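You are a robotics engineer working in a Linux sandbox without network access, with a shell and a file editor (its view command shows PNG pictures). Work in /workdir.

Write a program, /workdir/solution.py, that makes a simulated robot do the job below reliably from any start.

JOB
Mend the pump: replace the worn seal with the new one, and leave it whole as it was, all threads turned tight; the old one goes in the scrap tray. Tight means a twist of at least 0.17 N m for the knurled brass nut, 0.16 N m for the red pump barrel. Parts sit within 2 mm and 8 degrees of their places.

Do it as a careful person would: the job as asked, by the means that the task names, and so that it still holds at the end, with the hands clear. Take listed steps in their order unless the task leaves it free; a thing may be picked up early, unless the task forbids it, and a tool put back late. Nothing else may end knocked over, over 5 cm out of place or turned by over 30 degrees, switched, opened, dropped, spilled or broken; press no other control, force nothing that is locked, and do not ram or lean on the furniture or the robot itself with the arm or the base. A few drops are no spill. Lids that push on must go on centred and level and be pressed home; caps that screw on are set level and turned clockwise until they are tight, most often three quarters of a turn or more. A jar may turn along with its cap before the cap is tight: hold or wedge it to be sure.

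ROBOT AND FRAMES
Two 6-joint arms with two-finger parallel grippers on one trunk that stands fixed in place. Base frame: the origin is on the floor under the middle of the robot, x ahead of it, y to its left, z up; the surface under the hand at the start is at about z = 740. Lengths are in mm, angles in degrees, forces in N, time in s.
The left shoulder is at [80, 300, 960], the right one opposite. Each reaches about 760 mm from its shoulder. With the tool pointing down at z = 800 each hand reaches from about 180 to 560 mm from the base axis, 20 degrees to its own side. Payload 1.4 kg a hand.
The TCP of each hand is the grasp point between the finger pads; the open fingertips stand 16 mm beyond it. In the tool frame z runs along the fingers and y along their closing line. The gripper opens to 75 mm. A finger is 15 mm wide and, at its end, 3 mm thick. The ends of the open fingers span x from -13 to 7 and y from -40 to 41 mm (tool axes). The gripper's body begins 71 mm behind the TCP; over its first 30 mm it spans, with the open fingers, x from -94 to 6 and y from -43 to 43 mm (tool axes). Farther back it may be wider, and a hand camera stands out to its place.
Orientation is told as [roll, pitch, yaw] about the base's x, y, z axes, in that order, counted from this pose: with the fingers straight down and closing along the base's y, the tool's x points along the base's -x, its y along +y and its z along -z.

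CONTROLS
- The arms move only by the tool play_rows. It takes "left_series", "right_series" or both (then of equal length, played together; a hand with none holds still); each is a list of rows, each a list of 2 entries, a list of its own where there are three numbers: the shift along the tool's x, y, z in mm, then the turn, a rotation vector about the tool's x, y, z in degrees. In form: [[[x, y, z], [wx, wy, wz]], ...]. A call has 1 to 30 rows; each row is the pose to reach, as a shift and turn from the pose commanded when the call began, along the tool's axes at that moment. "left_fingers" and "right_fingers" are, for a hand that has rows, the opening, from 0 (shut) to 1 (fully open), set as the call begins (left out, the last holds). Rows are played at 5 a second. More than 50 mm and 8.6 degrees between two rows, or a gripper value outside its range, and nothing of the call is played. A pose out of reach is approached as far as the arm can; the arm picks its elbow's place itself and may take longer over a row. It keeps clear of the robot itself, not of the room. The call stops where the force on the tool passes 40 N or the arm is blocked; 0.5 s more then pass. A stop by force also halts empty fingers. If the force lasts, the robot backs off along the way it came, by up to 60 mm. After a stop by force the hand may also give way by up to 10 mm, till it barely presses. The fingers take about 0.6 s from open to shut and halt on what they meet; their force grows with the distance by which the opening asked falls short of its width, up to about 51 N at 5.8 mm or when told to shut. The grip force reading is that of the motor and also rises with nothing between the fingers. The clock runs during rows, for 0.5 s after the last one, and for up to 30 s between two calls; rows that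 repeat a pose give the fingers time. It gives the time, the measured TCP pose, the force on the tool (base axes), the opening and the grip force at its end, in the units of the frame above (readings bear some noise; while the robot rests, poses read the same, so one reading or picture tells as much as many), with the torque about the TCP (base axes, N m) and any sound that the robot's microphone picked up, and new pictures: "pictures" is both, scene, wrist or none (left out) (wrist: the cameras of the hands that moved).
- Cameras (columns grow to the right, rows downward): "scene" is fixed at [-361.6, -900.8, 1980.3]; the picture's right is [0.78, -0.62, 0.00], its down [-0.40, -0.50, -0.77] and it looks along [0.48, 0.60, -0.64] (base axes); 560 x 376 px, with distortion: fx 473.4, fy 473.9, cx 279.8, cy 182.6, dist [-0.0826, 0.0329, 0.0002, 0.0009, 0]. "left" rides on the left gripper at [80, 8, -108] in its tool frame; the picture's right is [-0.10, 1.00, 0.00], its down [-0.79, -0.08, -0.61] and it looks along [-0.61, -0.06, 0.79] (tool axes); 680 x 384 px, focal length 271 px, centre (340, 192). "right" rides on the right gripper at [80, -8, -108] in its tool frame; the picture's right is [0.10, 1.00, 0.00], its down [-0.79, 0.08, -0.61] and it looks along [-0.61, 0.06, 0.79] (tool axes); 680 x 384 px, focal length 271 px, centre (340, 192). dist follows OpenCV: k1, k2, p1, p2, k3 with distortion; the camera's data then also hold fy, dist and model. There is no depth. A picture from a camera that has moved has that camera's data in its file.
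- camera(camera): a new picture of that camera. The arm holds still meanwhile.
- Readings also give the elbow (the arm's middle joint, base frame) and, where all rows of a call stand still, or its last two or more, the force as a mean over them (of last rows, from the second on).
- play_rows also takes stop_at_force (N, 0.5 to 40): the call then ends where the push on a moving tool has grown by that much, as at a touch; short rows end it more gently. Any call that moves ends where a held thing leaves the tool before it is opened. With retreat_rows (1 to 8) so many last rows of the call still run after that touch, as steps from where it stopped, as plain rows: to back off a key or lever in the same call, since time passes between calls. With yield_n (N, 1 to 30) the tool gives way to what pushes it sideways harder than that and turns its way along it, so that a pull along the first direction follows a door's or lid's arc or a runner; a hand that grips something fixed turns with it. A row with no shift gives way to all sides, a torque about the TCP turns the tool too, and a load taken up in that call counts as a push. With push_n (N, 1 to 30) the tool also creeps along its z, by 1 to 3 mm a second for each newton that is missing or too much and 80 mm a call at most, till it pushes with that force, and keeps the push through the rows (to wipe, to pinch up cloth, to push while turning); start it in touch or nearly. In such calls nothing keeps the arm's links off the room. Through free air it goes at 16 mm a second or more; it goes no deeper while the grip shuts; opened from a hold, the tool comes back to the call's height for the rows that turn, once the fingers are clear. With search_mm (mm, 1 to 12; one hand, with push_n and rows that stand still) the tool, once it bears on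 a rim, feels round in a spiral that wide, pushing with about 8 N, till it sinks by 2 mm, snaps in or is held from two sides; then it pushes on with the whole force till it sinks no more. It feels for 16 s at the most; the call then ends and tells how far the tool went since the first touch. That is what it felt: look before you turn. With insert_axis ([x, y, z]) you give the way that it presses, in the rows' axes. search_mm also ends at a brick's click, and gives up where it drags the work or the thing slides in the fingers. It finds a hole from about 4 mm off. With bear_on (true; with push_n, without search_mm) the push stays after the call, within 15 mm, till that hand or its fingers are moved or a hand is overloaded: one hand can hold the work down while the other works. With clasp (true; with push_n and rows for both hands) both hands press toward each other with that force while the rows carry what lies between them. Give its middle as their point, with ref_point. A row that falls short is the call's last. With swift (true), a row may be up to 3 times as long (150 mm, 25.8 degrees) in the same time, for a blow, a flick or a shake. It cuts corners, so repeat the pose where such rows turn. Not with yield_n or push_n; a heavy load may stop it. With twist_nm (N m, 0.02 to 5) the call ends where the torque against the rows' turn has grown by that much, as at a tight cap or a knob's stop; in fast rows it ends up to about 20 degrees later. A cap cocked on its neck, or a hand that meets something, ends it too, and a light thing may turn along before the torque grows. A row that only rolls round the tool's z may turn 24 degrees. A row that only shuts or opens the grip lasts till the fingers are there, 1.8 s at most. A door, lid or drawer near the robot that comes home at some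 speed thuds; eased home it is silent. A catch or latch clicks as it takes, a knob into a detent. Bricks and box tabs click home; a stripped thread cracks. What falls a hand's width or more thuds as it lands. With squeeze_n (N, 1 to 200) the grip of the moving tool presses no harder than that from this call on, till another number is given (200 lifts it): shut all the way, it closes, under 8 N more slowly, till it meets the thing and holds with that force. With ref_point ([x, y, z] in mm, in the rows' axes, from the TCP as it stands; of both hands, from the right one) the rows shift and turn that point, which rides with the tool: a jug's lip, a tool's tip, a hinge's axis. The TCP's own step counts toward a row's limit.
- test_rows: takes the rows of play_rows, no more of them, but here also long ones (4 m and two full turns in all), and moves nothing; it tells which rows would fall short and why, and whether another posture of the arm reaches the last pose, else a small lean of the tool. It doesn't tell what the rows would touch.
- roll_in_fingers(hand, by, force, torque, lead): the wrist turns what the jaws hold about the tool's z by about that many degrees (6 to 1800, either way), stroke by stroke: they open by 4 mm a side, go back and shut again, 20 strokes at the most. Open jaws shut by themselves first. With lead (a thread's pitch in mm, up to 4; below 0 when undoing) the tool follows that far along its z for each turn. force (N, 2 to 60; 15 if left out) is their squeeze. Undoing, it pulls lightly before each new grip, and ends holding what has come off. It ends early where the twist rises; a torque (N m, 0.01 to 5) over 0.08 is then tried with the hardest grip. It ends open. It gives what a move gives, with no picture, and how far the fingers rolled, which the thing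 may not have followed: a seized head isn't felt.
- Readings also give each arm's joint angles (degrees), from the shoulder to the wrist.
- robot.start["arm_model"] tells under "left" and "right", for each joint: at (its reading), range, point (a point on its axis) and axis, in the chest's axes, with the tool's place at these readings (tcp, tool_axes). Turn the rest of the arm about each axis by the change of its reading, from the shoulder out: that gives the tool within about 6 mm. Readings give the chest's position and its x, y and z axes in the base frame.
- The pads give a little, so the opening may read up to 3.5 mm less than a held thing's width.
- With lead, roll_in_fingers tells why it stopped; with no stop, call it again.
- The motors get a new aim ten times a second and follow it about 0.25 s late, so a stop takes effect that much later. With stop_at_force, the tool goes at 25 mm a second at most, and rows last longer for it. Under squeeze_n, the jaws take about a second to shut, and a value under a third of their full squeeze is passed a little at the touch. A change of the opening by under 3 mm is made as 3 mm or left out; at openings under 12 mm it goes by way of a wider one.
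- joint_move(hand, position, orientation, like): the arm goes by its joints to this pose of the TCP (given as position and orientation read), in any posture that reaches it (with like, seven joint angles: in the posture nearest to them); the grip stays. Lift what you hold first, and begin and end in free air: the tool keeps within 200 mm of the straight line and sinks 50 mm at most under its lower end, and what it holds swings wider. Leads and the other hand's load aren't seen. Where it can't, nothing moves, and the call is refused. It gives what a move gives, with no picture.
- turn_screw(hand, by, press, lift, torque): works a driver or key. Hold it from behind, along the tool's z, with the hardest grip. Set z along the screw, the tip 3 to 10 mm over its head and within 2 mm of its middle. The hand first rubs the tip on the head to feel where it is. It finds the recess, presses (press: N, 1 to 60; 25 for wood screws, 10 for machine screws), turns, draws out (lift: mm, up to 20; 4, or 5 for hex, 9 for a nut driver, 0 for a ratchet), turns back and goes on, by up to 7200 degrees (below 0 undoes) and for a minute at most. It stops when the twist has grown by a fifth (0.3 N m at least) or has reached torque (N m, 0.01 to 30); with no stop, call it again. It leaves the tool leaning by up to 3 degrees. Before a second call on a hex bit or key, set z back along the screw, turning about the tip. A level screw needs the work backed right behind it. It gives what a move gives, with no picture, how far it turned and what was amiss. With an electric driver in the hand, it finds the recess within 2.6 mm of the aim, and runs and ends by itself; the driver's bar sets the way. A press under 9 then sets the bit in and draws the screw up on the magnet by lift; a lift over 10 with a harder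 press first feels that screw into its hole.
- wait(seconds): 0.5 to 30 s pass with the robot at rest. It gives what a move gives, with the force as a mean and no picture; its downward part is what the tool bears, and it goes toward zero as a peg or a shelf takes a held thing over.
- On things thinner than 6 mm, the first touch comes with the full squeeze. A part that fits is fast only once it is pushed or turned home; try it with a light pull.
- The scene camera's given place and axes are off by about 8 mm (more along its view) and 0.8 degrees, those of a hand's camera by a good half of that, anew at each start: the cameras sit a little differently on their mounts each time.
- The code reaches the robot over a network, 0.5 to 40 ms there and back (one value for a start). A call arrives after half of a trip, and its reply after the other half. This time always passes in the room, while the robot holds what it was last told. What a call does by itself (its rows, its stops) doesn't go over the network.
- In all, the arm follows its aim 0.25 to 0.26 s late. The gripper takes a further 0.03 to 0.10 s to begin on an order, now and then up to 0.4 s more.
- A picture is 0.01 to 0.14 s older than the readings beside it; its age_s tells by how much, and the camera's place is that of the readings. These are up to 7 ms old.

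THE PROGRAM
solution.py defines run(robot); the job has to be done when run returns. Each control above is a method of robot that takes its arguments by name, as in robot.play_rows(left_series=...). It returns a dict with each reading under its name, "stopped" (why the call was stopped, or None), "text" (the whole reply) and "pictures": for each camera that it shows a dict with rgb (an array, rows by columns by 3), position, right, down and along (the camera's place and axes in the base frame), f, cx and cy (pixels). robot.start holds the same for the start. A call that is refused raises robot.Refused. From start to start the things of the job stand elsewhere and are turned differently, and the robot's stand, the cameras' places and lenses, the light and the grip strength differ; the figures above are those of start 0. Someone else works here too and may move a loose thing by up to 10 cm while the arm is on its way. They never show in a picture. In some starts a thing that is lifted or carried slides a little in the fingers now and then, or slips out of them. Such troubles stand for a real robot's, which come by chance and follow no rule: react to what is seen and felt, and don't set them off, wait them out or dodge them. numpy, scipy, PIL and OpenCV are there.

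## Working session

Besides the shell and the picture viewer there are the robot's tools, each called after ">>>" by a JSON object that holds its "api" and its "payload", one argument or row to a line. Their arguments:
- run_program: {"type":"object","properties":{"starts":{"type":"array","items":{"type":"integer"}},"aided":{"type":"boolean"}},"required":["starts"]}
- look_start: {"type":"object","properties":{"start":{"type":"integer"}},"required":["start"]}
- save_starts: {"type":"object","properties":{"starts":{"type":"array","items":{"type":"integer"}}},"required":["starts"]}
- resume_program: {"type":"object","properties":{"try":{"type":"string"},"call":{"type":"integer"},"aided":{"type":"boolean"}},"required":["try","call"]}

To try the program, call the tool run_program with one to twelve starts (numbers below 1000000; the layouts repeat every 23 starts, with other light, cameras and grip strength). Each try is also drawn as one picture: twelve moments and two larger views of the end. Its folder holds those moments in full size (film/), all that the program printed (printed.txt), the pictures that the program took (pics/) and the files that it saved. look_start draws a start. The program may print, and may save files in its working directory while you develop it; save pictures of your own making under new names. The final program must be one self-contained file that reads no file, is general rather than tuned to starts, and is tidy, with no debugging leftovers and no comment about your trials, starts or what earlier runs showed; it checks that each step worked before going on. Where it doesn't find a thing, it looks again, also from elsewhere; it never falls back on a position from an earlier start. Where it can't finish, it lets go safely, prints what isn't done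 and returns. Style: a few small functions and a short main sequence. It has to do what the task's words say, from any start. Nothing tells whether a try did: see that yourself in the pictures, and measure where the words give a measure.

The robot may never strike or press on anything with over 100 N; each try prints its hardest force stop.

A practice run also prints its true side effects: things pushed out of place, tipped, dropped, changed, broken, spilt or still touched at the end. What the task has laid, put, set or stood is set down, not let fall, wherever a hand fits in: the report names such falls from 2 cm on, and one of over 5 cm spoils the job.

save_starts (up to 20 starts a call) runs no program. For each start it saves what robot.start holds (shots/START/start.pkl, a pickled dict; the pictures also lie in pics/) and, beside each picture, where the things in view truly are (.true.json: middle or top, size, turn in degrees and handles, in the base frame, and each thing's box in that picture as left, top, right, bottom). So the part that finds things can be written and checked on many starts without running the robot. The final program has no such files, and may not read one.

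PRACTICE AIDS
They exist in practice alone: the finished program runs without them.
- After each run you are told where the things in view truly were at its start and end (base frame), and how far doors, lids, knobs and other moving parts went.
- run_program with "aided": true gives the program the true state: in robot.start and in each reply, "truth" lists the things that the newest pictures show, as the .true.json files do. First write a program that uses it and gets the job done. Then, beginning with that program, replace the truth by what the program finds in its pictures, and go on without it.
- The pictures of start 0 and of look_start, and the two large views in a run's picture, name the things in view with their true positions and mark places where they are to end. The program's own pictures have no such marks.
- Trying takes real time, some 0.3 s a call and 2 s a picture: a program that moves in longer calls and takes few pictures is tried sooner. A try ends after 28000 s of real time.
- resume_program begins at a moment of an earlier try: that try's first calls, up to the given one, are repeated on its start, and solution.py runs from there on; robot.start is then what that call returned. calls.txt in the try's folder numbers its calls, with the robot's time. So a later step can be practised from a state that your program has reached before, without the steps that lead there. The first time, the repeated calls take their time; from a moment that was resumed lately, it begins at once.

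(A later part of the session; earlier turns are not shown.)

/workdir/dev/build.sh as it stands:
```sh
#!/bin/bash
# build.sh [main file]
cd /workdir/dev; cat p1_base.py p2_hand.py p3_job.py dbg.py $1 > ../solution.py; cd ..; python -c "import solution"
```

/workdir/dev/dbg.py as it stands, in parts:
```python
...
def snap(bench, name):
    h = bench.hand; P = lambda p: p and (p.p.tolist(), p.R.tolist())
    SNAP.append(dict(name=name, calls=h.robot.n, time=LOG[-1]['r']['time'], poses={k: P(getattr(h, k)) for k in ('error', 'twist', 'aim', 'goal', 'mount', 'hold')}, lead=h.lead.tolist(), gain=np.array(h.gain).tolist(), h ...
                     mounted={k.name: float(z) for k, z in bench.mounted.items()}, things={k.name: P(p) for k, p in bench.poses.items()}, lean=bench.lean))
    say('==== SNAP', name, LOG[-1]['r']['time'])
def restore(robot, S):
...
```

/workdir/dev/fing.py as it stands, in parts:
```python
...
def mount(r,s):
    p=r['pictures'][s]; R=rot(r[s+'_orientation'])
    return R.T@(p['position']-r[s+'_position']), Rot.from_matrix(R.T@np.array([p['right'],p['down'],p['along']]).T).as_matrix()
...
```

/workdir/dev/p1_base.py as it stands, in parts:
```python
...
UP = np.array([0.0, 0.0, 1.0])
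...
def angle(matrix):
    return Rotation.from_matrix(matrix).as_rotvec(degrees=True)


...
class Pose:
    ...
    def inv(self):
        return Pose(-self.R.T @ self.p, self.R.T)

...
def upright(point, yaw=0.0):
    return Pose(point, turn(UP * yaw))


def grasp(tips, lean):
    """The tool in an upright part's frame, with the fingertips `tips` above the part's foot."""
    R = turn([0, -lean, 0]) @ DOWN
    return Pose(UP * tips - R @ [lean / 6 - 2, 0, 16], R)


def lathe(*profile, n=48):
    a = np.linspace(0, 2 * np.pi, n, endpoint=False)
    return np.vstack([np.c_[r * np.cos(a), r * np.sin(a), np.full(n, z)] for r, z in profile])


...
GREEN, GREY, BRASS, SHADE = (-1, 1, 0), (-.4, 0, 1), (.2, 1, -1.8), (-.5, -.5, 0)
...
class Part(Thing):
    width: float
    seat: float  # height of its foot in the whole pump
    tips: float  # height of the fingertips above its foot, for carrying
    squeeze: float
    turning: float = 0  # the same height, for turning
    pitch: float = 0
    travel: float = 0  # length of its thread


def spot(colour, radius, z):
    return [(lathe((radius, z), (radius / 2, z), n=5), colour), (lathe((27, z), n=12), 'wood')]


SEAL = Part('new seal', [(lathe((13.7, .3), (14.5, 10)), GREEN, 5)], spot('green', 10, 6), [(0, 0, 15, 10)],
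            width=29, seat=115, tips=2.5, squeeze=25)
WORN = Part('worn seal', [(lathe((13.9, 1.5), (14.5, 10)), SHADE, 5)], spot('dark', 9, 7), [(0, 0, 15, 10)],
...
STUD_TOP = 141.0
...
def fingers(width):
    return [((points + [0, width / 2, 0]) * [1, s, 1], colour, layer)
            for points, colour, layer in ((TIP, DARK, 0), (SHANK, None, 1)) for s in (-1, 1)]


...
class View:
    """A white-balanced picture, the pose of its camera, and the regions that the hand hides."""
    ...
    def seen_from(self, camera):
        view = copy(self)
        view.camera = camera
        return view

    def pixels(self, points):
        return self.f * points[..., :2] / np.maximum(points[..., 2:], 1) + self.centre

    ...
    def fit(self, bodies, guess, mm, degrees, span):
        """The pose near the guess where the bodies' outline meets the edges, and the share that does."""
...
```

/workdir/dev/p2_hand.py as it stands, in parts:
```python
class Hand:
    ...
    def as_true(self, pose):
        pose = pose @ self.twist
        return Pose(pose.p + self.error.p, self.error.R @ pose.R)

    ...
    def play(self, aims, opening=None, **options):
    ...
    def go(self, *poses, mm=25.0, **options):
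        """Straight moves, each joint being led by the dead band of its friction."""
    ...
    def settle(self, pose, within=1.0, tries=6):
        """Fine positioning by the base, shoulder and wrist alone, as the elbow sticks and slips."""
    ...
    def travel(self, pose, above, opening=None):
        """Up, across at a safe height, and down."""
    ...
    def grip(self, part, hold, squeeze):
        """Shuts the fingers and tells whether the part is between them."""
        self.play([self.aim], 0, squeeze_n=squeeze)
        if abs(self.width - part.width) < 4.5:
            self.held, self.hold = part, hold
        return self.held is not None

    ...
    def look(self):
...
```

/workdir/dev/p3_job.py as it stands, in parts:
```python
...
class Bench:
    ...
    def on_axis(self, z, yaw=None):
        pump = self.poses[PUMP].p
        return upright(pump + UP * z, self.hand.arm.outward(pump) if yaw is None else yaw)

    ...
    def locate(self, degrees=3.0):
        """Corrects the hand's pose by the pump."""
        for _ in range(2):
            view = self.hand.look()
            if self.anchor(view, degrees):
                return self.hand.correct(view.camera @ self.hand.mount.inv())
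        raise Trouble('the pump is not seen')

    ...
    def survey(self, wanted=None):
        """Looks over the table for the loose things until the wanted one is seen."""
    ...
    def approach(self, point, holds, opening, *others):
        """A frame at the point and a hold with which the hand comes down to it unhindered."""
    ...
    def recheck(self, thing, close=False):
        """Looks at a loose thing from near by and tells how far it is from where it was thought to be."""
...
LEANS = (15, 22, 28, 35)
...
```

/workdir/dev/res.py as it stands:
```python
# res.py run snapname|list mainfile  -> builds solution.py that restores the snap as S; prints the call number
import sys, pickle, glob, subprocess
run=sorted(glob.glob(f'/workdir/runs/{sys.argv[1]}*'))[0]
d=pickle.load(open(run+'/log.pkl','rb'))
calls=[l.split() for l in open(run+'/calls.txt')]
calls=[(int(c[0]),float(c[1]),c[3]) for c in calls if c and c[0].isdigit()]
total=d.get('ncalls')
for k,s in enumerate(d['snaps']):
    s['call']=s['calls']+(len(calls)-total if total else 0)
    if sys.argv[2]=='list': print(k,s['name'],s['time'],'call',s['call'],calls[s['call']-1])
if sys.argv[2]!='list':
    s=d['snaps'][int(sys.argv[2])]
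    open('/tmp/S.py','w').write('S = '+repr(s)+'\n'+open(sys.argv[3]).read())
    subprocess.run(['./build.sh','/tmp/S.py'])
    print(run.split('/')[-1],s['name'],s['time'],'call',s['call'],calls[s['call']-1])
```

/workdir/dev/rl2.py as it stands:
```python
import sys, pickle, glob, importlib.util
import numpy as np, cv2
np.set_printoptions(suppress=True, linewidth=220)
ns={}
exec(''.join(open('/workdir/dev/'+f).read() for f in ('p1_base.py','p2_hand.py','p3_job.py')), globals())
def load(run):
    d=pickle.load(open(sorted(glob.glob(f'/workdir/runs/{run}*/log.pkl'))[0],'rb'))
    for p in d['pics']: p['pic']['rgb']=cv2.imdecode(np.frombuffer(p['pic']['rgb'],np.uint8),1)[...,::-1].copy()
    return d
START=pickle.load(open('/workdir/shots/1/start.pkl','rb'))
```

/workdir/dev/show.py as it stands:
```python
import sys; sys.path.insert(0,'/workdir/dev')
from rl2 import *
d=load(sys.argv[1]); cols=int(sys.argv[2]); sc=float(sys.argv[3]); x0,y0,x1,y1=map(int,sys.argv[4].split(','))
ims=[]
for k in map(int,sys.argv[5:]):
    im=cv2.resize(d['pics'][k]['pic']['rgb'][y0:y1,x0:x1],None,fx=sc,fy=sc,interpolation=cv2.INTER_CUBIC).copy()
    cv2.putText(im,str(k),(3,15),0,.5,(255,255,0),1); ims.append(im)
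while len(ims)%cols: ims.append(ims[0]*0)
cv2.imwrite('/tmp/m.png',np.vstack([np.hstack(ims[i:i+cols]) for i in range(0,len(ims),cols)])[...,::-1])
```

View /tmp/m.png

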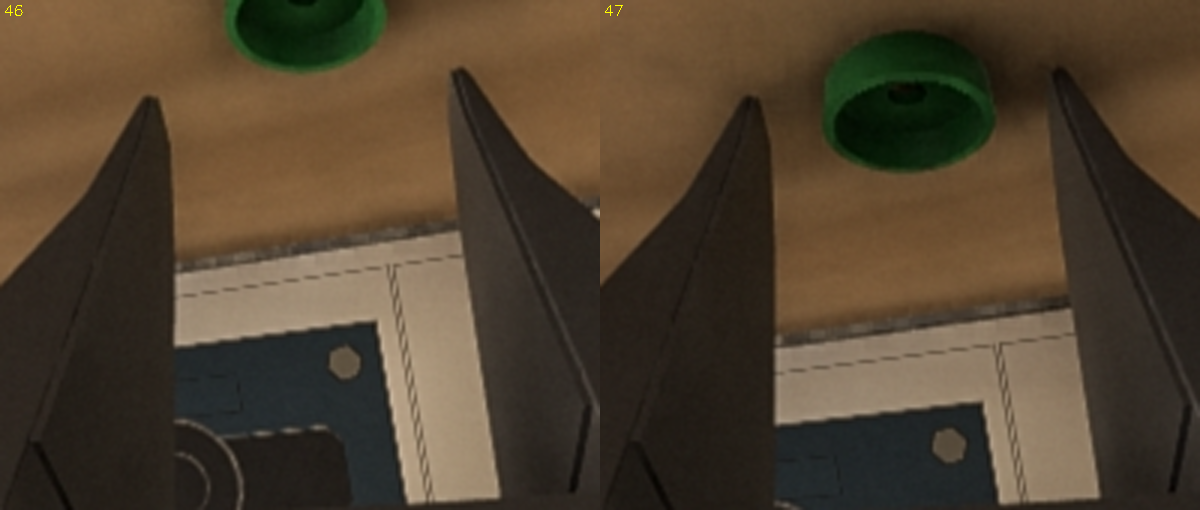

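```bash
cd /workdir/dev && cat > e11.py <<'E'
def main(robot):
    bench = restore(robot, S); hand = bench.hand; part = SEAL; opening = 49
    bench.survey(part)
    frame, hold = bench.approach(bench.poses[part].p, [grasp(0, l) for l in LEANS], opening, part)
    over = lambda z: Pose(bench.poses[part].p + UP * z, frame.R)
    bench.travel(over(65) @ hold, opening); bench.recheck(part)
    hand.go(over(20) @ hold, mm=15); bench.recheck(part, close=True)
    hand.go(over(9) @ hold, mm=6); hand.settle(over(7) @ hold); bench.recheck(part, close=True)
    hand.go(over(-3) @ hold, mm=4)
    hand.look()
    for w in (32, 28.5, 25, 21, 17):
        hand.play([hand.aim] * 3, w); hand.look()
    hand.play([hand.aim] * 3, 0, squeeze_n=30); hand.look()
    hand.play([hand.aim] * 3, 0, squeeze_n=200); hand.look()
    hand.play([hand.aim] * 3, 36); hand.look()
    hand.play([hand.aim] * 3, 24); hand.look()
    hand.go(over(40) @ hold, mm=12); hand.look()
    snap(bench, 'lifted')
E
python res.py 014 8 e11.py
```

```text
014_start1 stripped 525.3 call 252 (252, 525.3, 'play_rows')
```

>>> {"api": "resume_program", "payload": {
  "try": "014_start1",
  "call": 252,
  "aided": true
}}

```text
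start 1: the program ran to its end; ended at 565 s after 40 calls; force stops 0; side effects: pp seal is still touched; picture: runs/015_start1/film.png
truly, at the start (base frame, mm): new seal middle [538.0, 7.0, 745.0], turned -40.0 degrees; red pump barrel middle [477.0, 105.0, 854.0], turned -90.0 degrees; scrap top [358.0, -49.0, 744.0], turned 162.0 degrees; brush wheel middle [437.0, -290.0, 756.0], turned -75.0 degrees; front orange clip middle [432.0, -433.0, 776.0], turned to 80.0 degrees (shut 0.0, open 80.0); brush wheel middle [517.0, -300.0, 756.0], turned -84.0 degrees; paddle wheel middle [512.0, -235.0, 756.0], turned -100.0 degrees; black handle middle [470.0, -180.0, 751.0], turned -86.0 degrees; blue cleaner tub middle [461.0, -425.0, 764.0], turned -90.0 degrees; back orange clip middle [512.0, -433.0, 776.0], turned to 80.0 degrees (shut 0.0, open 80.0); yellow sponge middle [437.0, -550.0, 767.0], turned -76.0 degrees; scrap tray middle [358.0, -49.0, 751.0], turned 162.0 degrees; leaflet middle [726.0, -425.0, 873.0], turned -90.0 degrees; clear cleaner lid middle [517.0, -615.0, 758.0], turned -87.0 degrees; leaflet middle [739.0, 32.0, 873.0], turned -96.0 degrees
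truly, at the end (base frame, mm): new seal middle [533.0, 13.0, 772.0], turned -31.0 degrees; white spreader middle [319.0, 190.0, 748.0], turned -92.0 degrees; knurled brass nut middle [300.0, 111.0, 744.0], turned -125.0 degrees; red pump barrel middle [393.0, 369.0, 804.0], turned 62.0 degrees; worn seal middle [362.0, -47.0, 749.0], turned -122.0 degrees; scrap top [358.0, -49.0, 744.0], turned 162.0 degrees; scrap tray middle [358.0, -49.0, 751.0], turned 162.0 degrees; leaflet middle [739.0, 32.0, 873.0], turned -96.0 degrees; black handle middle [470.0, -180.0, 751.0], turned -86.0 degrees; front orange clip middle [432.0, -433.0, 776.0], turned to 80.0 degrees (shut 0.0, open 80.0); brush wheel middle [437.0, -290.0, 756.0], turned -75.0 degrees; blue cleaner tub middle [461.0, -425.0, 764.0], turned -90.0 degrees; paddle wheel middle [512.0, -235.0, 756.0], turned -100.0 degrees; back orange clip middle [512.0, -433.0, 776.0], turned to 80.0 degrees (shut 0.0, open 80.0); yellow sponge middle [437.0, -550.0, 767.0], turned -76.0 degrees; brush wheel middle [517.0, -300.0, 756.0], turned -84.0 degrees
truly, parts that move: front orange clip turns from 0 (shut) to 80 (open) degrees: 80 at the start, 80 to 80 on the way, 80 at the end; back orange clip turns from 0 (shut) to 80 (open) degrees: 80 at the start, 80 to 80 on the way, 80 at the end
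real 35 cpu 4 pics 16 last lifted
```

```bash
cd /workdir/dev && grep -v "search\| fit anchor" ../runs/015_start1/trace.txt | tail -42 | cut -c1-170; python show.py 015 4 2.6 280,115,400,205 5 6 7 8 9 10 11 12 13 14 15
```

```text
 531.3 l go<travel<travel         p=[297.4 291.5 970.2] o=[ 0.5 -7.8 -9.9] miss=[-0.2 -1.   0.5] F=[3.2, -1.7, 1.2] Tz=0.1 w=74.9 g=0.0
       pic 0 outlooks<survey
 533.8 l go<travel<travel         p=[297.4 291.5 970.2] o=[ 0.5 -7.8 -9.9] miss=[-0.2 -1.   0.5] F=[3.0, -0.8, 1.3] Tz=0.07 w=74.9 g=0.1
 536.4 l go<travel<travel         p=[326.2 131.6 989.3] o=[ -0.3 -14.7 -25. ] miss=[ 0.5 -0.1  1.3] F=[-1.7, 1.0, -1.2] Tz=-0.09 w=74.9 g=0.1
       pic 1 outlooks<survey
 538.7 l go<travel<travel         p=[326.2 131.6 989.3] o=[ -0.3 -14.7 -25. ] miss=[ 0.5 -0.1  1.3] F=[-1.6, 2.2, -1.0] Tz=-0.08 w=74.9 g=0.1
 543.7 l go<travel<travel         p=[535.9   6.5 823.5] o=[ -0.1 -22.2 -16.5] miss=[-0.2  1.7 -3. ] F=[0.2, 0.0, 0.2] Tz=-0.03 w=49.9 g=0.1
       pic 2 recheck
         fit recheck 0.97 d [1.01 0.   0.55] [ 0.33  1.03 -0.  ]
 544.9 l go                       p=[539.6  10.  781. ] o=[ -0.3 -22.7 -16.1] miss=[-1.8  1.2 -5. ] F=[-0.1, -1.2, 2.0] Tz=0.06 w=49.9 g=0.2
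       pic 3 recheck
         fit recheck 0.94 d [-0.39 -0.17 -0.62] [ 0.45  1.33 -0.  ]
 545.9 l go                       p=[538.   11.4 767.3] o=[ -0.3 -22.2 -16. ] miss=[-0.6 -0.4 -2.9] F=[-10.3, 5.6, 2.4] Tz=0.11 w=49.9 g=0.1
 546.9 l settle                   p=[536.3  11.4 761. ] o=[ -0.  -21.7 -16.1] miss=[ 1.1 -0.4  1.4] F=[-5.7, 2.9, 2.1] Tz=0.0 w=49.9 g=0.1
 547.8 l settle                   p=[538.7  10.3 760.6] o=[ -0.3 -22.2 -16. ] miss=[-1.3  0.7  1.8] F=[-2.3, 1.4, -0.3] Tz=0.03 w=49.9 g=0.0
 548.8 l settle                   p=[537.8  10.8 760.7] o=[ -0.2 -22.  -16.1] miss=[-0.4  0.2  1.7] F=[-3.4, 1.4, -0.2] Tz=0.03 w=49.9 g=0.0
 549.5 l settle                   p=[537.3  11.1 761.1] o=[ -0.1 -21.9 -16.1] miss=[ 0.1 -0.1  1.3] F=[-2.8, 1.6, -1.2] Tz=-0.04 w=49.9 g=0.4
       pic 4 recheck
         fit recheck 0.9 d [-0.37 -1.16  1.53] [ 0.18  0.88 -0.  ]
 550.7 l go                       p=[539.3   7.6 759.9] o=[ -0.3 -22.7 -16.2] miss=[-2.3  2.3 -6. ] F=[-8.5, 5.1, 3.1] Tz=0.0 w=49.9 g=0.1
       pic 5 
 552.4 l                          p=[539.9   8.1 760.3] o=[ -0.1 -22.9 -16.2] miss=[-2.9  1.8 -6.4] F=[4.7, -2.2, 2.9] Tz=-0.01 w=32.0 g=0.6
       pic 6 
 553.5 l                          p=[539.8   8.  760.3] o=[ -0.1 -22.9 -16.2] miss=[-2.8  1.9 -6.4] F=[4.8, -3.1, 2.2] Tz=-0.01 w=28.9 g=0.7
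       pic 7 
 554.8 l                          p=[539.8   7.9 760.3] o=[ -0.1 -22.9 -16.2] miss=[-2.8  2.  -6.4] F=[4.6, -2.5, 2.1] Tz=0.0 w=23.4 g=1.6
       pic 8 
 556.2 l                          p=[540.    7.9 760.3] o=[ -0.1 -22.9 -16.2] miss=[-3.   2.  -6.4] F=[5.4, -3.4, 2.2] Tz=0.0 w=21.1 g=3.6
       pic 9 
 557.5 l                          p=[539.9   7.9 760.2] o=[ -0.1 -22.8 -16.2] miss=[-2.9  2.  -6.3] F=[-6.4, 3.9, 1.8] Tz=-0.01 w=17.6 g=9.1
       pic 10 
 559.1 l                          p=[540.2   7.7 760.2] o=[ -0.1 -22.9 -16.2] miss=[-3.2  2.2 -6.3] F=[5.6, -2.0, 4.4] Tz=-0.01 w=14.0 g=25.7
       pic 11 
 560.9 l                          p=[540.3   7.5 760.3] o=[ -0.1 -22.9 -16.2] miss=[-3.3  2.4 -6.4] F=[5.7, -3.3, 2.6] Tz=-0.04 w=12.9 g=55.5
       pic 12 
 562.3 l                          p=[540.4  10.2 760.5] o=[  0.3 -22.7 -16.2] miss=[-3.4 -0.3 -6.6] F=[-0.1, 0.7, 2.3] Tz=0.0 w=35.5 g=0.0
       pic 13 
 563.7 l                          p=[540.2   9.8 760.4] o=[  0.3 -22.7 -16.2] miss=[-3.2  0.1 -6.5] F=[-2.0, 0.3, 2.9] Tz=0.01 w=23.8 g=1.8
       pic 14 
 565.2 l go                       p=[536.4  12.4 787.8] o=[  0.8 -21.2 -16.3] miss=[ 0.6 -2.5  9.1] F=[-7.8, 6.3, -1.3] Tz=-0.07 w=23.8 g=2.0
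       pic 15 
==== SNAP lifted 565.2
```

View /tmp/m.png

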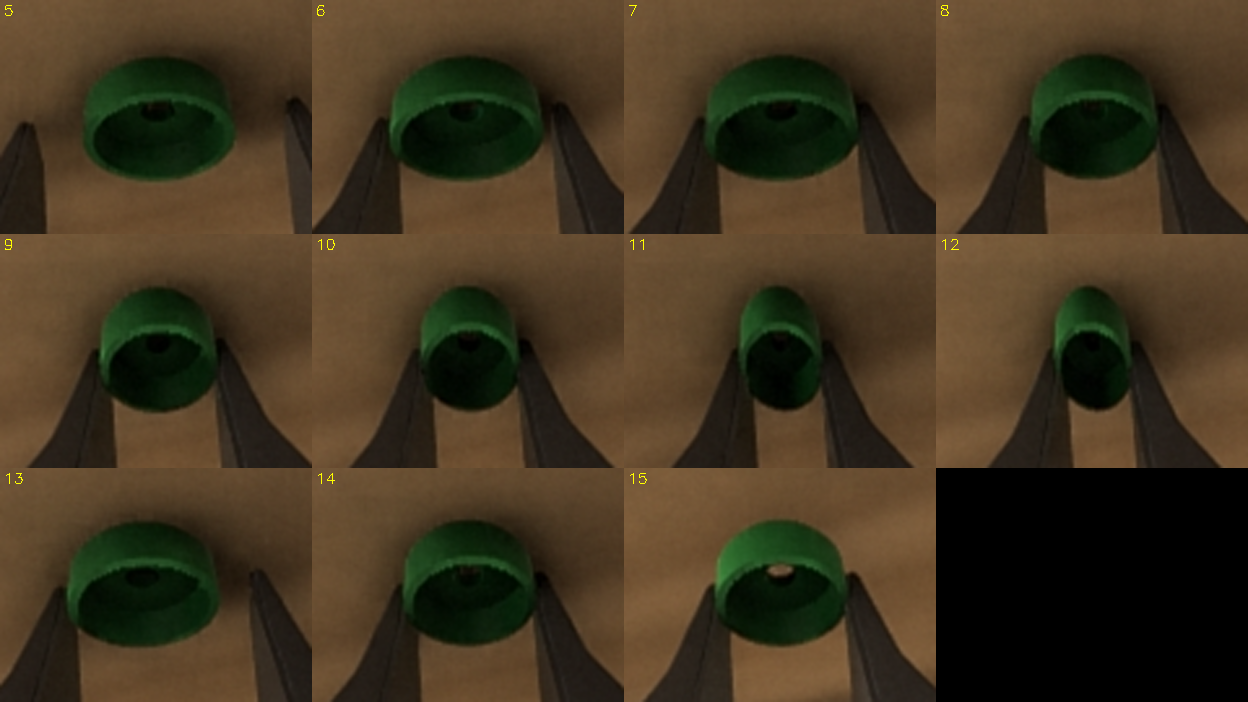

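```bash
cd /workdir/dev && cat > t_seal.py <<'E'
from rl2 import *
d=load('015')
def mkview(p, camera=None):
    v=View(p['pic'],p['gain'],camera or Pose(*p['camera'])); v.masks=p['masks']; return v
for k in (3,4,5,13,6):
    p=d['pics'][k]; v=mkview(p); mount=Pose(*p['mount']); tool=v.camera@mount.inv()
    low=(tool@np.array([[5.7,s*p['width']/2,16] for s in(-1,1)]))[:,2]
    print(k,'w',p['width'],'corners z',low.round(2),'truth',p['truth']['new seal'])
    for r0,r1,h in ((13.7,14.5,10),(14,15,10),(13.5,14.5,10),(14.5,14.5,10),(13.7,14.2,10)):
        b=[(lathe((r0,.3),(r1,h)),GREEN,5)]
        pose,share=v.fit(b,upright([541.5,10,742]),(10,10,10),(2,2,.01),12)
        print('   ',(r0,r1,h),pose.p.round(2),angle(pose.R).round(1),round(share,2))
    # fingers check
    vv=v.seen_from(Pose()); vv.masks=[]
    t,s=vv.fit(fingers(p['width']),mount.inv(),6,.5,6); print('    fingers',(t.p-mount.inv().p).round(2),round(s,2))
p=d['pics'][5]
im=cv2.resize(p['pic']['rgb'][115:205,280:400],None,fx=8,fy=8,interpolation=cv2.INTER_CUBIC)
v=mkview(p); pose,share=v.fit(SEAL.bodies,upright([541.5,10,742]),(10,10,10),(2,2,.01),12)
im=np.clip(im*1.8,0,255).astype(np.uint8)
for pts in [lathe((13.7,.3)),lathe((14.5,10)),lathe((11.5,10)),lathe((3.5,3))]:
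    for u in v.pixels(v.camera.inv()@(pose@pts)): cv2.circle(im,tuple(np.int32((u+.5-[280,115])*8)),2,(255,0,0),-1)
cv2.imwrite('/tmp/m.png',im[...,::-1])
E
python t_seal.py
```

```text
3 w 49.9 corners z [764.17 763.94] truth ([538.0, 7.0, 745.0], -40.0, 0)
    (13.7, 14.5, 10) [540.73  10.13 740.71] [ 1.   2.5 -0. ] 0.98
    (14, 15, 10) [543.56   9.12 737.93] [ 0.6  1.9 -0. ] 1.0
    (13.5, 14.5, 10) [540.16  10.32 741.15] [ 0.9  2.4 -0. ] 0.97
    (14.5, 14.5, 10) [543.89   9.   738.18] [0.9 2.  0. ] 0.88
    (13.7, 14.2, 10) [539.82  10.46 741.73] [ 1.1  2.7 -0. ] 0.94
    fingers [ 0.03  0.04 -0.07] 0.99
4 w 49.9 corners z [744.2  744.08] truth ([538.0, 7.0, 745.0], -40.0, 0)
    (13.7, 14.5, 10) [540.6    8.88 741.92] [ 0.3  1.6 -0. ] 0.93
    (14, 15, 10) [543.3    7.89 739.8 ] [ 0.2  1.1 -0. ] 0.93
    (13.5, 14.5, 10) [540.1    9.05 742.21] [ 0.3  1.5 -0. ] 0.9
    (14.5, 14.5, 10) [543.36   7.92 740.21] [0.5 1.3 0. ] 0.88
    (13.7, 14.2, 10) [539.51   9.29 742.87] [ 0.4  1.9 -0. ] 0.9
    fingers [ 0.02 -0.02 -0.03] 0.94
5 w 49.9 corners z [743.07 742.84] truth ([538.0, 7.0, 745.0], -40.0, 0)
    (13.7, 14.5, 10) [539.63   7.4  740.43] [ 0.5  1.5 -0. ] 0.93
    (14, 15, 10) [542.55   6.34 738.13] [ 0.2  0.8 -0. ] 0.93
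    (13.5, 14.5, 10) [539.15   7.59 740.71] [ 0.5  1.4 -0. ] 0.9
    (14.5, 14.5, 10) [541.91   6.55 739.03] [0.9 1.6 0. ] 0.93
    (13.7, 14.2, 10) [538.3    7.86 741.55] [0.7 2.1 0. ] 0.96
    fingers [ 0.04 -0.03  0.08] 0.97
13 w 35.5 corners z [743.44 743.63] truth ([538.0, 8.0, 745.0], -31.0, 0)
    (13.7, 14.5, 10) [540.13   7.38 739.89] [ 0.9  1.  -0. ] 0.9
    (14, 15, 10) [542.83   6.34 737.73] [ 0.8  0.5 -0. ] 0.88
    (13.5, 14.5, 10) [539.58   7.55 740.23] [ 0.9  1.  -0. ] 0.85
    (14.5, 14.5, 10) [543.01   6.36 738.01] [0.4 0.9 0. ] 0.9
    (13.7, 14.2, 10) [539.31   7.73 740.66] [0.9 1.2 0. ] 0.88
    fingers [ 0.03  0.08 -0.45] 0.9
6 w 32.0 corners z [743.37 743.33] truth ([538.0, 7.0, 745.0], -40.0, 0)
    (13.7, 14.5, 10) [540.59   6.96 740.2 ] [ 0.3  1.1 -0. ] 0.85
    (14, 15, 10) [542.65   6.17 738.55] [ 0.2  1.1 -0. ] 0.89
    (13.5, 14.5, 10) [539.83   7.23 740.69] [ 0.3  1.2 -0. ] 0.87
    (14.5, 14.5, 10) [543.4    5.98 738.43] [0.4 0.8 0. ] 0.84
    (13.7, 14.2, 10) [539.7    7.28 741.  ] [ 0.4  1.3 -0. ] 0.84
    fingers [ 0.04 -0.17  1.13] 0.82
```

View /tmp/m.png

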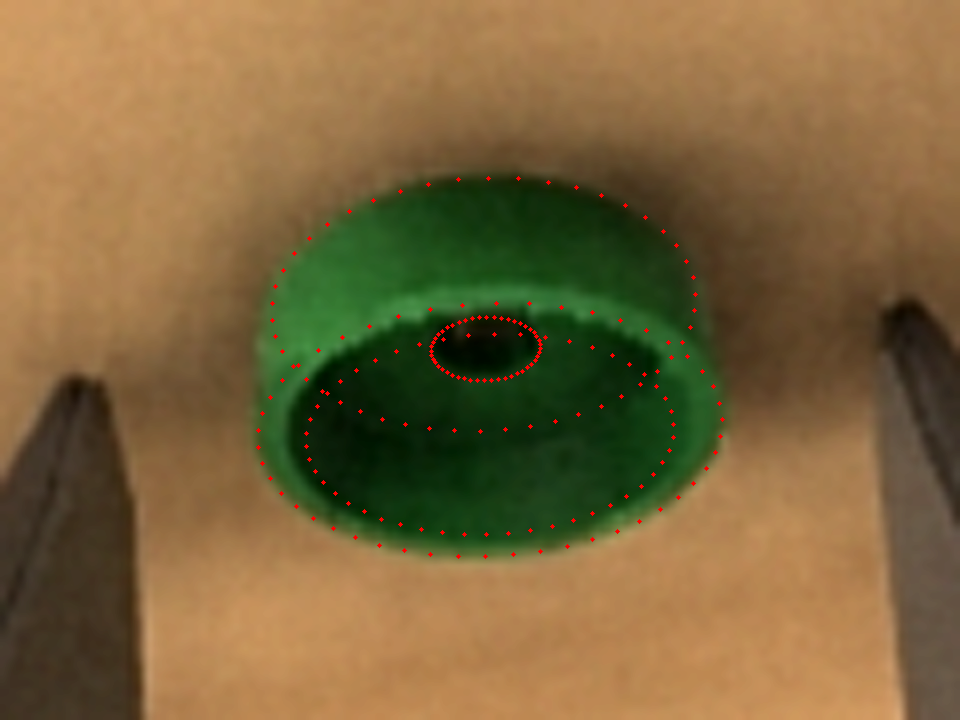

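```bash
cd /workdir/dev && cat > t_seal.py <<'E'
from rl2 import *
d=load('015')
def mkview(p, camera=None):
    v=View(p['pic'],p['gain'],camera or Pose(*p['camera'])); v.masks=p['masks']; return v
p=d['pics'][5]; v=mkview(p); mount=Pose(*p['mount']); tool=v.camera@mount.inv()
print('f',v.f,v.centre,'mount',mount.p, 'view dir',v.camera.R[:,2])
pose,share=v.fit(SEAL.bodies,upright([541.5,10,742]),(10,10,10),(2,2,.01),12)
C=v.camera.inv()
print('seal foot',C@pose.p,'in tool',tool.inv()@pose.p)
cor=np.array([[x,s*(p['width']/2+1.3),16] for s in(-1,1) for x in (5.7,-4.65)])
print(mount.inv()@cor); print(tool@cor)
x0,y0=270,115
im=cv2.resize(p['pic']['rgb'][y0:215,x0:420],None,fx=8,fy=8,interpolation=cv2.INTER_CUBIC)
im=np.clip(im*1.8,0,255).astype(np.uint8)
for pts,_,_ in fingers(p['width'])[:2]:
    for u in v.pixels(mount.inv()@pts): cv2.circle(im,tuple(np.int32((u+.5-[x0,y0])*8)),3,(255,0,0),-1)
cv2.imwrite('/tmp/m.png',im[...,::-1])
E
python t_seal.py
```

```text
f 271.1 [339.5 191.5] mount [  77.23347928    6.22177317 -105.19596231] view dir [ 0.81471415 -0.30111732 -0.4955494 ]
seal foot [  0.25708827 -19.72744089 140.61894087] in tool [ 7.13628047 -0.03932453 18.13329588]
[[-25.66814422 -15.14460271 141.32127714]
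 [-24.63092593  -6.99883529 147.62152724]
 [ 26.5670618  -19.44713988 138.28459706]
 [ 27.60428009 -11.30137245 144.58484716]]
[[532.7523002  -17.88183151 743.07144897]
 [541.92427492 -20.5482976  747.05734141]
 [547.50300874  32.50279391 742.83455586]
 [556.67498345  29.83632782 746.82044829]]
```

View /tmp/m.png

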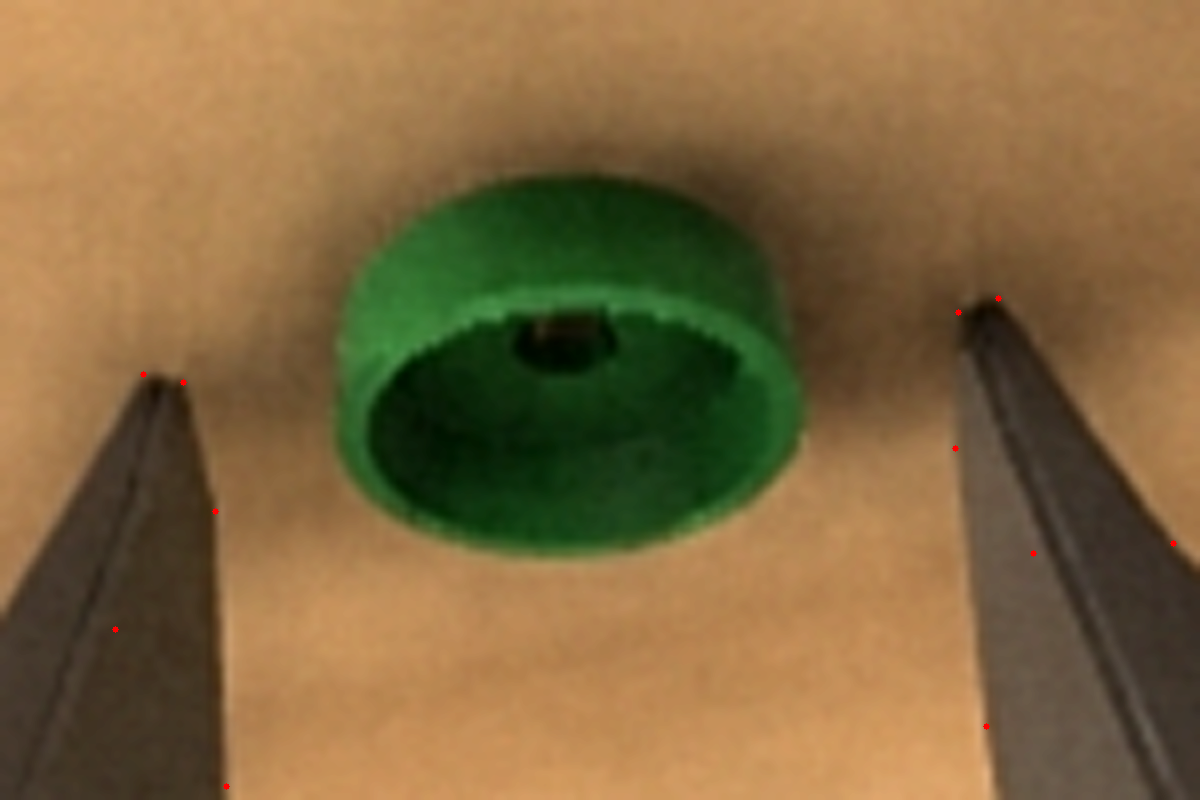

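```bash
cd /workdir/dev && cat > t_seal.py <<'E'
from rl2 import *
d=load('015')
def mkview(p, camera=None):
    v=View(p['pic'],p['gain'],camera or Pose(*p['camera'])); v.masks=p['masks']; return v
for prof in (((13.7,.3),(14.1,10)),((14,.3),(14.1,10)),((13.3,0),(14,1),(14.1,10)),((13,0),(14,1.5),(14.1,10)),((13,0),(14,1.5),(14.1,9.5)),((13.5,0),(14,1),(14.1,9.5)),((13.7,0),(14.1,9.5)),((14,0),(14,9.5))):
    out=[]
    for k in (5,13):
        p=d['pics'][k]; v=mkview(p); mount=Pose(*p['mount']); tool=v.camera@mount.inv()
        low=(tool@np.array([[5.7,s*p['width']/2,16] for s in(-1,1)]))[:,2].min()
        pose,share=v.fit([(lathe(*prof),GREEN,5)],upright([540,8,742]),(10,10,10),(2,2,.01),12)
        out+=[round(pose.p[2]-low,2),angle(pose.R).round(1)[:2],round(share,2)]
    print(prof,*out)
E
python t_seal.py
```

```text
((13.7, 0.3), (14.1, 10)) -0.95 [0.8 2.2] 0.97 -2.56 [0.8 1.3] 0.9
((14, 0.3), (14.1, 10)) -1.57 [1.  2.2] 0.94 -3.29 [0.7 1.1] 0.87
((13.3, 0), (14, 1), (14.1, 10)) -1.17 [0.6 1.8] 0.97 -2.53 [1.  1.1] 0.97
((13, 0), (14, 1.5), (14.1, 10)) -1.01 [0.6 1.3] 0.99 -1.95 [1. 1.] 0.98
((13, 0), (14, 1.5), (14.1, 9.5)) -0.38 [0.1 0.3] 1.0 -1.25 [0.7 0.1] 1.0
((13.5, 0), (14, 1), (14.1, 9.5)) -0.59 [0.5 1.2] 0.99 -1.66 [0.9 0.8] 0.97
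((13.7, 0), (14.1, 9.5)) -0.33 [0.7 1.9] 0.99 -1.83 [0.8 1.1] 0.9
((14, 0), (14, 9.5)) -0.72 [0.9 1.9] 0.93 -2.35 [0.5 1. ] 0.87
```

```bash
cd /workdir/dev && python - <<'E'
s=open('p1_base.py').read()
s=s.replace("""SEAL = Part('new seal', [(lathe((13.7, .3), (14.5, 10)), GREEN, 5)], spot('green', 10, 6), [(0, 0, 15, 10)],
            width=29, seat=115, tips=2.5, squeeze=25)""","""SEAL = Part('new seal', [(lathe((13, 0), (14, 1.5), (14.05, 9.5)), GREEN, 5)], spot('green', 10, 6), [(0, 0, 15, 10)],
            width=2.5, seat=115, tips=4.4, squeeze=30, aside=13)""")
s=s.replace("""    turning: float = 0  # the same""","""    aside: float = 0  # distance of the grip from its axis
    turning: float = 0  # the same""")
s=s.replace("""def grasp(tips, lean):""","""def grasp(tips, lean, aside=0):""").replace("Pose(UP * tips - R @ [lean / 6 - 2, 0, 16], R)","Pose(UP * tips - R @ [lean / 6 - 2, aside, 16], R)")
open('p1_base.py','w').write(s)
E
cat > e12.py <<'E'
def main(robot):
    bench = restore(robot, S); hand = bench.hand; part = SEAL; opening = 14
    bench.survey(part)
    frame, hold = bench.approach(bench.poses[part].p, [grasp(part.tips, l, part.aside) for l in LEANS], opening, part)
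    over = lambda z: Pose(bench.poses[part].p + UP * z, frame.R)
    bench.travel(over(65) @ hold, opening); bench.recheck(part)
    hand.go(over(20) @ hold, mm=15); bench.recheck(part, close=True)
    hand.settle(over(12) @ hold); bench.recheck(part, close=True)
    hand.go(over(-6) @ hold, mm=4)
    hand.look()
    hand.grip(part, hold, part.squeeze)
    hand.look()
    hand.go(over(50) @ hold, mm=12); hand.look(); del bench.poses[part]
    snap(bench, 'lifted')
    hold = grasp(part.tips, 22, part.aside)
    bench.travel(bench.on_axis(STUD_TOP + 14) @ hand.hold)
    bench.locate(1)
    hand.settle(bench.on_axis(STUD_TOP + 5) @ hand.hold)
    bench.locate(1)
    snap(bench, 'over stud')
    axis = (hand.as_true(hand.aim).R.T @ -UP).tolist()
    hand.play([hand.aim] * 3, push_n=6, search_mm=4, insert_axis=axis)
    print(robot.last['text'][-900:])
    bench.locate(1)
    hand.play([hand.aim] * 2)
    bench.locate(1)
E
python res.py 014 8 e12.py
```

```text
014_start1 stripped 525.3 call 252 (252, 525.3, 'play_rows')
```

>>> {"api": "resume_program", "payload": {
  "try": "014_start1",
  "call": 252,
  "aided": true
}}

```text
start 1: the program ran to its end; ended at 583 s after 34 calls; force stops 0; side effects: pp seal is still touched; picture: runs/016_start1/film.png
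truly, at the start (base frame, mm): new seal middle [538.0, 7.0, 745.0], turned -40.0 degrees; red pump barrel middle [477.0, 105.0, 854.0], turned -90.0 degrees; scrap top [358.0, -49.0, 744.0], turned 162.0 degrees; brush wheel middle [437.0, -290.0, 756.0], turned -75.0 degrees; front orange clip middle [432.0, -433.0, 776.0], turned to 80.0 degrees (shut 0.0, open 80.0); brush wheel middle [517.0, -300.0, 756.0], turned -84.0 degrees; paddle wheel middle [512.0, -235.0, 756.0], turned -100.0 degrees; black handle middle [470.0, -180.0, 751.0], turned -86.0 degrees; blue cleaner tub middle [461.0, -425.0, 764.0], turned -90.0 degrees; back orange clip middle [512.0, -433.0, 776.0], turned to 80.0 degrees (shut 0.0, open 80.0); yellow sponge middle [437.0, -550.0, 767.0], turned -76.0 degrees; scrap tray middle [358.0, -49.0, 751.0], turned 162.0 degrees; leaflet middle [726.0, -425.0, 873.0], turned -90.0 degrees; clear cleaner lid middle [517.0, -615.0, 758.0], turned -87.0 degrees; leaflet middle [739.0, 32.0, 873.0], turned -96.0 degrees
truly, at the end (base frame, mm): new seal middle [480.0, 97.0, 885.0], turned -65.0 degrees; white spreader middle [319.0, 190.0, 748.0], turned -92.0 degrees; knurled brass nut middle [300.0, 111.0, 744.0], turned -125.0 degrees; red pump barrel middle [393.0, 369.0, 804.0], turned 62.0 degrees; worn seal middle [362.0, -47.0, 749.0], turned -122.0 degrees; scrap top [358.0, -49.0, 744.0], turned 162.0 degrees; front orange clip middle [432.0, -433.0, 776.0], turned to 80.0 degrees (shut 0.0, open 80.0); brush wheel middle [437.0, -290.0, 756.0], turned -75.0 degrees; scrap tray middle [358.0, -49.0, 751.0], turned 162.0 degrees; blue cleaner tub middle [461.0, -425.0, 764.0], turned -90.0 degrees; back orange clip middle [512.0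, -433.0, 776.0], turned to 80.0 degrees (shut 0.0, open 80.0); yellow sponge middle [437.0, -550.0, 767.0], turned -76.0 degrees; leaflet middle [739.0, 32.0, 873.0], turned -96.0 degrees; brush wheel middle [517.0, -300.0, 756.0], turned -84.0 degrees; paddle wheel middle [512.0, -235.0, 756.0], turned -100.0 degrees; black handle middle [470.0, -180.0, 751.0], turned -86.0 degrees
truly, parts that move: front orange clip turns from 0 (shut) to 80 (open) degrees: 80 at the start, 80 to 80 on the way, 80 at the end; back orange clip turns from 0 (shut) to 80 (open) degrees: 80 at the start, 80 to 80 on the way, 80 at the end
time: 581.9
left_position: [473.1, 95.1, 896.2]
left_orientation: [-2.5, -25.9, -27.3]
left_force: [-1.8, -0.8, 10.0]
left_mean force: [-1.06, -1.42, 8.52]
left_torque: [0.02, 0.11, -0.06]
left_width: 1.6
left_gripper_force: 30.3
left_joint angles: [25.3, 29.6, 0.0, 87.5, 37.1, 86.6, -1.8]
left_elbow: [196.0, 236.0, 1190.1]
right_position: [308.7, -371.4, 933.3]
right_orientation: [0.4, -0.4, -0.2]
right_force: [3.9, 0.5, 1.0]
right_mean force: [3.92, 0.02, 0.43]
right_torque: [-0.05, -0.08, -0.06]
right_width: 74.9
right_gripper_force: 0.1
right_joint angles: [-14.0, 7.0, 0.0, 107.7, 64.9, 89.5, -13.7]
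right_elbow: [111.0, -313.1, 1222.1]
left joints allow a turn about the tool's z of: [120.0, -120.0]
the left tool went since the first touch: [0.9, -0.7, -2.1]
chest position: [-0.2, 0.0, 960.2]
chest axes: [[1.0, 0.0, 0.0002], [0.0, 1.0, 0.0001], [-0.0002, -0.0001, 1.0]]
real 58 cpu 5 pics 12 last over stud
```

```bash
cd /workdir/dev && grep -v "search" ../runs/016_start1/trace.txt | tail -56 | cut -c1-200; python show.py 016 4 2 260,60,420,220 4 5 6 7 8 9 10 11
```

```text
 525.3 l restore                  p=[361.1 -45.8 821.9] o=[ -0.3 -13.3 -52.4] miss=[0. 0. 0.] F=[3.1, -3.6, -4.6] Tz=0.02 w=39.4 g=0.1
 526.7 l go<travel<travel         p=[360.4 -41.9 908.9] o=[  0.2 -14.3 -49.9] miss=[ 0.1 -1.6  6.1] F=[-1.4, 2.7, -3.5] Tz=-0.03 w=39.4 g=0.2
 531.3 l go<travel<travel         p=[297.4 291.2 970.5] o=[ 0.6 -7.8 -9.9] miss=[-0.2 -0.7  0.2] F=[3.5, -1.5, 1.2] Tz=0.1 w=74.9 g=0.0
       pic 0 outlooks<survey
         fit anchor 0.86 d [ 6.29  2.34 -3.83] [-0.05  0.4   0.35]
 533.8 l go<travel<travel         p=[297.4 291.2 970.5] o=[ 0.6 -7.8 -9.9] miss=[-0.2 -0.7  0.2] F=[3.2, -0.7, 1.2] Tz=0.08 w=74.9 g=0.1
 536.4 l go<travel<travel         p=[326.1 131.6 989. ] o=[ -0.3 -14.8 -24.9] miss=[ 0.6 -0.1  1.6] F=[-3.1, 1.9, -2.2] Tz=-0.09 w=74.9 g=0.1
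       pic 1 outlooks<survey
         fit anchor 0.89 d [4.63 3.76 0.07] [ 0.1  -0.52  0.1 ]
 538.8 l go<travel<travel         p=[326.1 131.6 989. ] o=[ -0.3 -14.8 -24.9] miss=[ 0.6 -0.1  1.6] F=[-2.8, 2.9, -1.9] Tz=-0.08 w=74.9 g=0.1
 545.2 l go<travel<travel         p=[527.4  -0.4 819. ] o=[  0.5 -21.2  -1.4] miss=[ 2.9 -1.2  5.9] F=[6.8, -3.6, -1.1] Tz=-0.07 w=14.8 g=0.1
       pic 2 recheck
         fit recheck 0.93 d [-3.61  0.1   5.62] [0.12 0.31 0.  ]
 546.5 l go                       p=[534.9  -5.6 790.7] o=[ -0.6 -22.7  -1.1] miss=[-1.6  1.7 -5.2] F=[-3.5, 2.1, 1.8] Tz=-0.02 w=14.8 g=0.2
       pic 3 recheck
         fit recheck 0.97 d [-0.55  0.1  -2.37] [ 0.2  0.2 -0. ]
 548.1 l settle                   p=[532.3  -3.1 769.3] o=[  0.3 -21.4  -1.3] miss=[ 0.4 -0.7  5.8] F=[-1.5, 1.0, 1.1] Tz=0.03 w=14.8 g=0.1
 549.7 l settle                   p=[532.   -3.1 771.8] o=[  0.3 -21.4  -1.3] miss=[ 0.7 -0.7  3.3] F=[-1.4, 1.0, -1.2] Tz=0.01 w=14.8 g=0.1
 550.6 l settle                   p=[532.6  -4.7 778.9] o=[  0.1 -21.7  -1.3] miss=[ 0.1  0.9 -3.8] F=[4.3, -2.6, -0.8] Tz=-0.09 w=14.8 g=0.1
 552.0 l settle                   p=[534.1  -3.  773.3] o=[ -0.  -21.8  -1.1] miss=[-1.4 -0.8  1.8] F=[4.5, -4.1, 0.9] Tz=0.05 w=14.8 g=0.0
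 552.9 l settle                   p=[532.3  -3.1 773.1] o=[  0.2 -21.5  -1.3] miss=[ 0.4 -0.7  2. ] F=[-4.5, 1.6, -0.4] Tz=-0.03 w=14.8 g=0.1
 553.9 l settle                   p=[532.8  -5.3 778.2] o=[  0.1 -21.8  -1.4] miss=[-0.2  1.5 -3.1] F=[-5.5, 4.2, -0.1] Tz=-0.04 w=14.8 g=0.0
       pic 4 recheck
         fit recheck 0.97 d [-0.45 -0.81  0.85] [0.34 0.17 0.  ]
 555.5 l go                       p=[532.3  -4.6 762.7] o=[ -0.1 -22.   -1.3] miss=[-0.1 -0.1 -4.7] F=[-0.5, 0.0, 3.2] Tz=0.0 w=14.8 g=0.2
       pic 5 
 557.2 l grip                     p=[533.2  -4.  763.5] o=[  0.2 -22.4  -1.3] miss=[-0.9 -0.7 -5.5] F=[1.6, -0.5, 4.6] Tz=-0.03 w=1.6 g=29.7
         fit look 0.22 d [-1.07 -0.19  0.19] [0.21 2.38 0.  ]
       pic 6  hold [ 3.31 13.   20.08] [  0. -22.   0.] part [538.01   8.9    3.69] truth ([540.0, 3.0, 746.0], -43.0, 4)
 558.9 l go                       p=[532.2  -2.6 809.6] o=[  0.4 -21.8  -1.4] miss=[ 0.1 -2.1  4.4] F=[-5.2, 4.1, 1.7] Tz=0.04 w=1.6 g=29.7 part=[536.8  10.4  49.8]
         fit look 0.17 d [-0.77 -0.64 -0.55] [ 0.13  0.51 -0.  ]
       pic 7  hold [ 3.31 13.   20.08] [  0. -22.   0.] part [536.82  10.38  49.79] truth ([539.0, 3.0, 792.0], -43.0, 4)
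==== SNAP lifted 558.9
 560.7 l go<travel<travel         p=[504.6  17.3 911.4] o=[  0.5 -21.9  -1.5] miss=[-2.6 -2.2  6.5] F=[12.8, -9.3, 2.0] Tz=-0.05 w=1.6 g=29.1 part=[509.4  30.3 151.6]
 562.7 l go<travel<travel         p=[469.3  98.3 908.5] o=[ -0.  -21.3 -24.7] miss=[-0.1 -2.1  6.3] F=[7.4, -4.5, 1.5] Tz=0.09 w=1.6 g=30.1 part=[478.6 108.4 148.6]
         fit look 0.27 d [ 0.9  -0.46 -2.49] [0.03 2.45 0.  ]
       pic 8 locate hold [ 3.31 13.   20.08] [  0. -22.   0.] part [478.59 108.39 148.6 ] truth ([476.0, 99.0, 891.0], -67.0, 3)
         fit anchor 0.89 d [2.2  2.32 0.14] [-0.2  -0.31  0.32]
         error [-0.5   2.52  2.2 ] [ 0.03 -1.05  0.22] true [468.   95.5 908.4]
 564.0 l settle                   p=[469.7  96.1 906.7] o=[  0.  -21.1 -24.8] miss=[-0.4  0.1 -0.8] F=[-2.6, 0.6, -0.3] Tz=0.07 w=1.6 g=30.1 part=[478.9 106.2 146.8]
         fit look 0.31 d [-2.36 -0.08  0.58] [0.22 1.71 0.  ]
       pic 9 locate hold [ 3.31 13.   20.08] [  0. -22.   0.] part [478.93 106.16 146.79] truth ([477.0, 99.0, 890.0], -67.0, 2)
         fit anchor 0.9 d [-0.34  0.29 -0.55] [0.12 0.04 0.06]
         error [-0.3   2.59  2.77] [-0.09 -1.09  0.16] true [469.9   96.16 907.27]
==== SNAP over stud 564.0
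 581.9 l                          p=[472.   96.1 899.1] o=[ -3.2 -26.8 -24.7] miss=[-2.5  0.2  7.5] F=[-1.8, -0.8, 10.0] Tz=-0.06 w=1.6 g=30.3 part=[482.7 104.2 139. ]
       ! the left tool went since the first touch: [0.9, -0.7, -2.1]
         fit look 0.24 d [ 1.74 -0.68 -1.21] [0.11 2.04 0.  ]
       pic 10 locate hold [ 3.31 13.   20.08] [  0. -22.   0.] part [482.75 104.16 139.02] truth ([480.0, 97.0, 885.0], -66.0, 9)
         fit anchor 0.96 d [ 0.21  2.18 -1.95] [0.46 0.19 0.21]
         error [-1.09  1.73  4.79] [-0.56 -1.28 -0.04] true [471.18  95.22 901.08]
 582.9 l                          p=[471.4  95.1 901.1] o=[ -3.6 -27.3 -24.8] miss=[-2.7  0.3  7.5] F=[-3.2, -0.7, 10.0] Tz=-0.06 w=1.6 g=29.8 part=[482.3 103.  141. ]
         fit look 0.26 d [-1.98  0.45  0.31] [0.03 1.74 0.  ]
       pic 11 locate hold [ 3.31 13.   20.08] [  0. -22.   0.] part [482.3  102.97 141.02] truth ([480.0, 97.0, 885.0], -65.0, 9)
         fit anchor 0.96 d [ 0.08 -0.01  0.  ] [-0.01 -0.02 -0.15]
         error [-1.06  1.71  4.79] [-0.55 -1.26  0.11] true [471.4   95.1  901.08]
```

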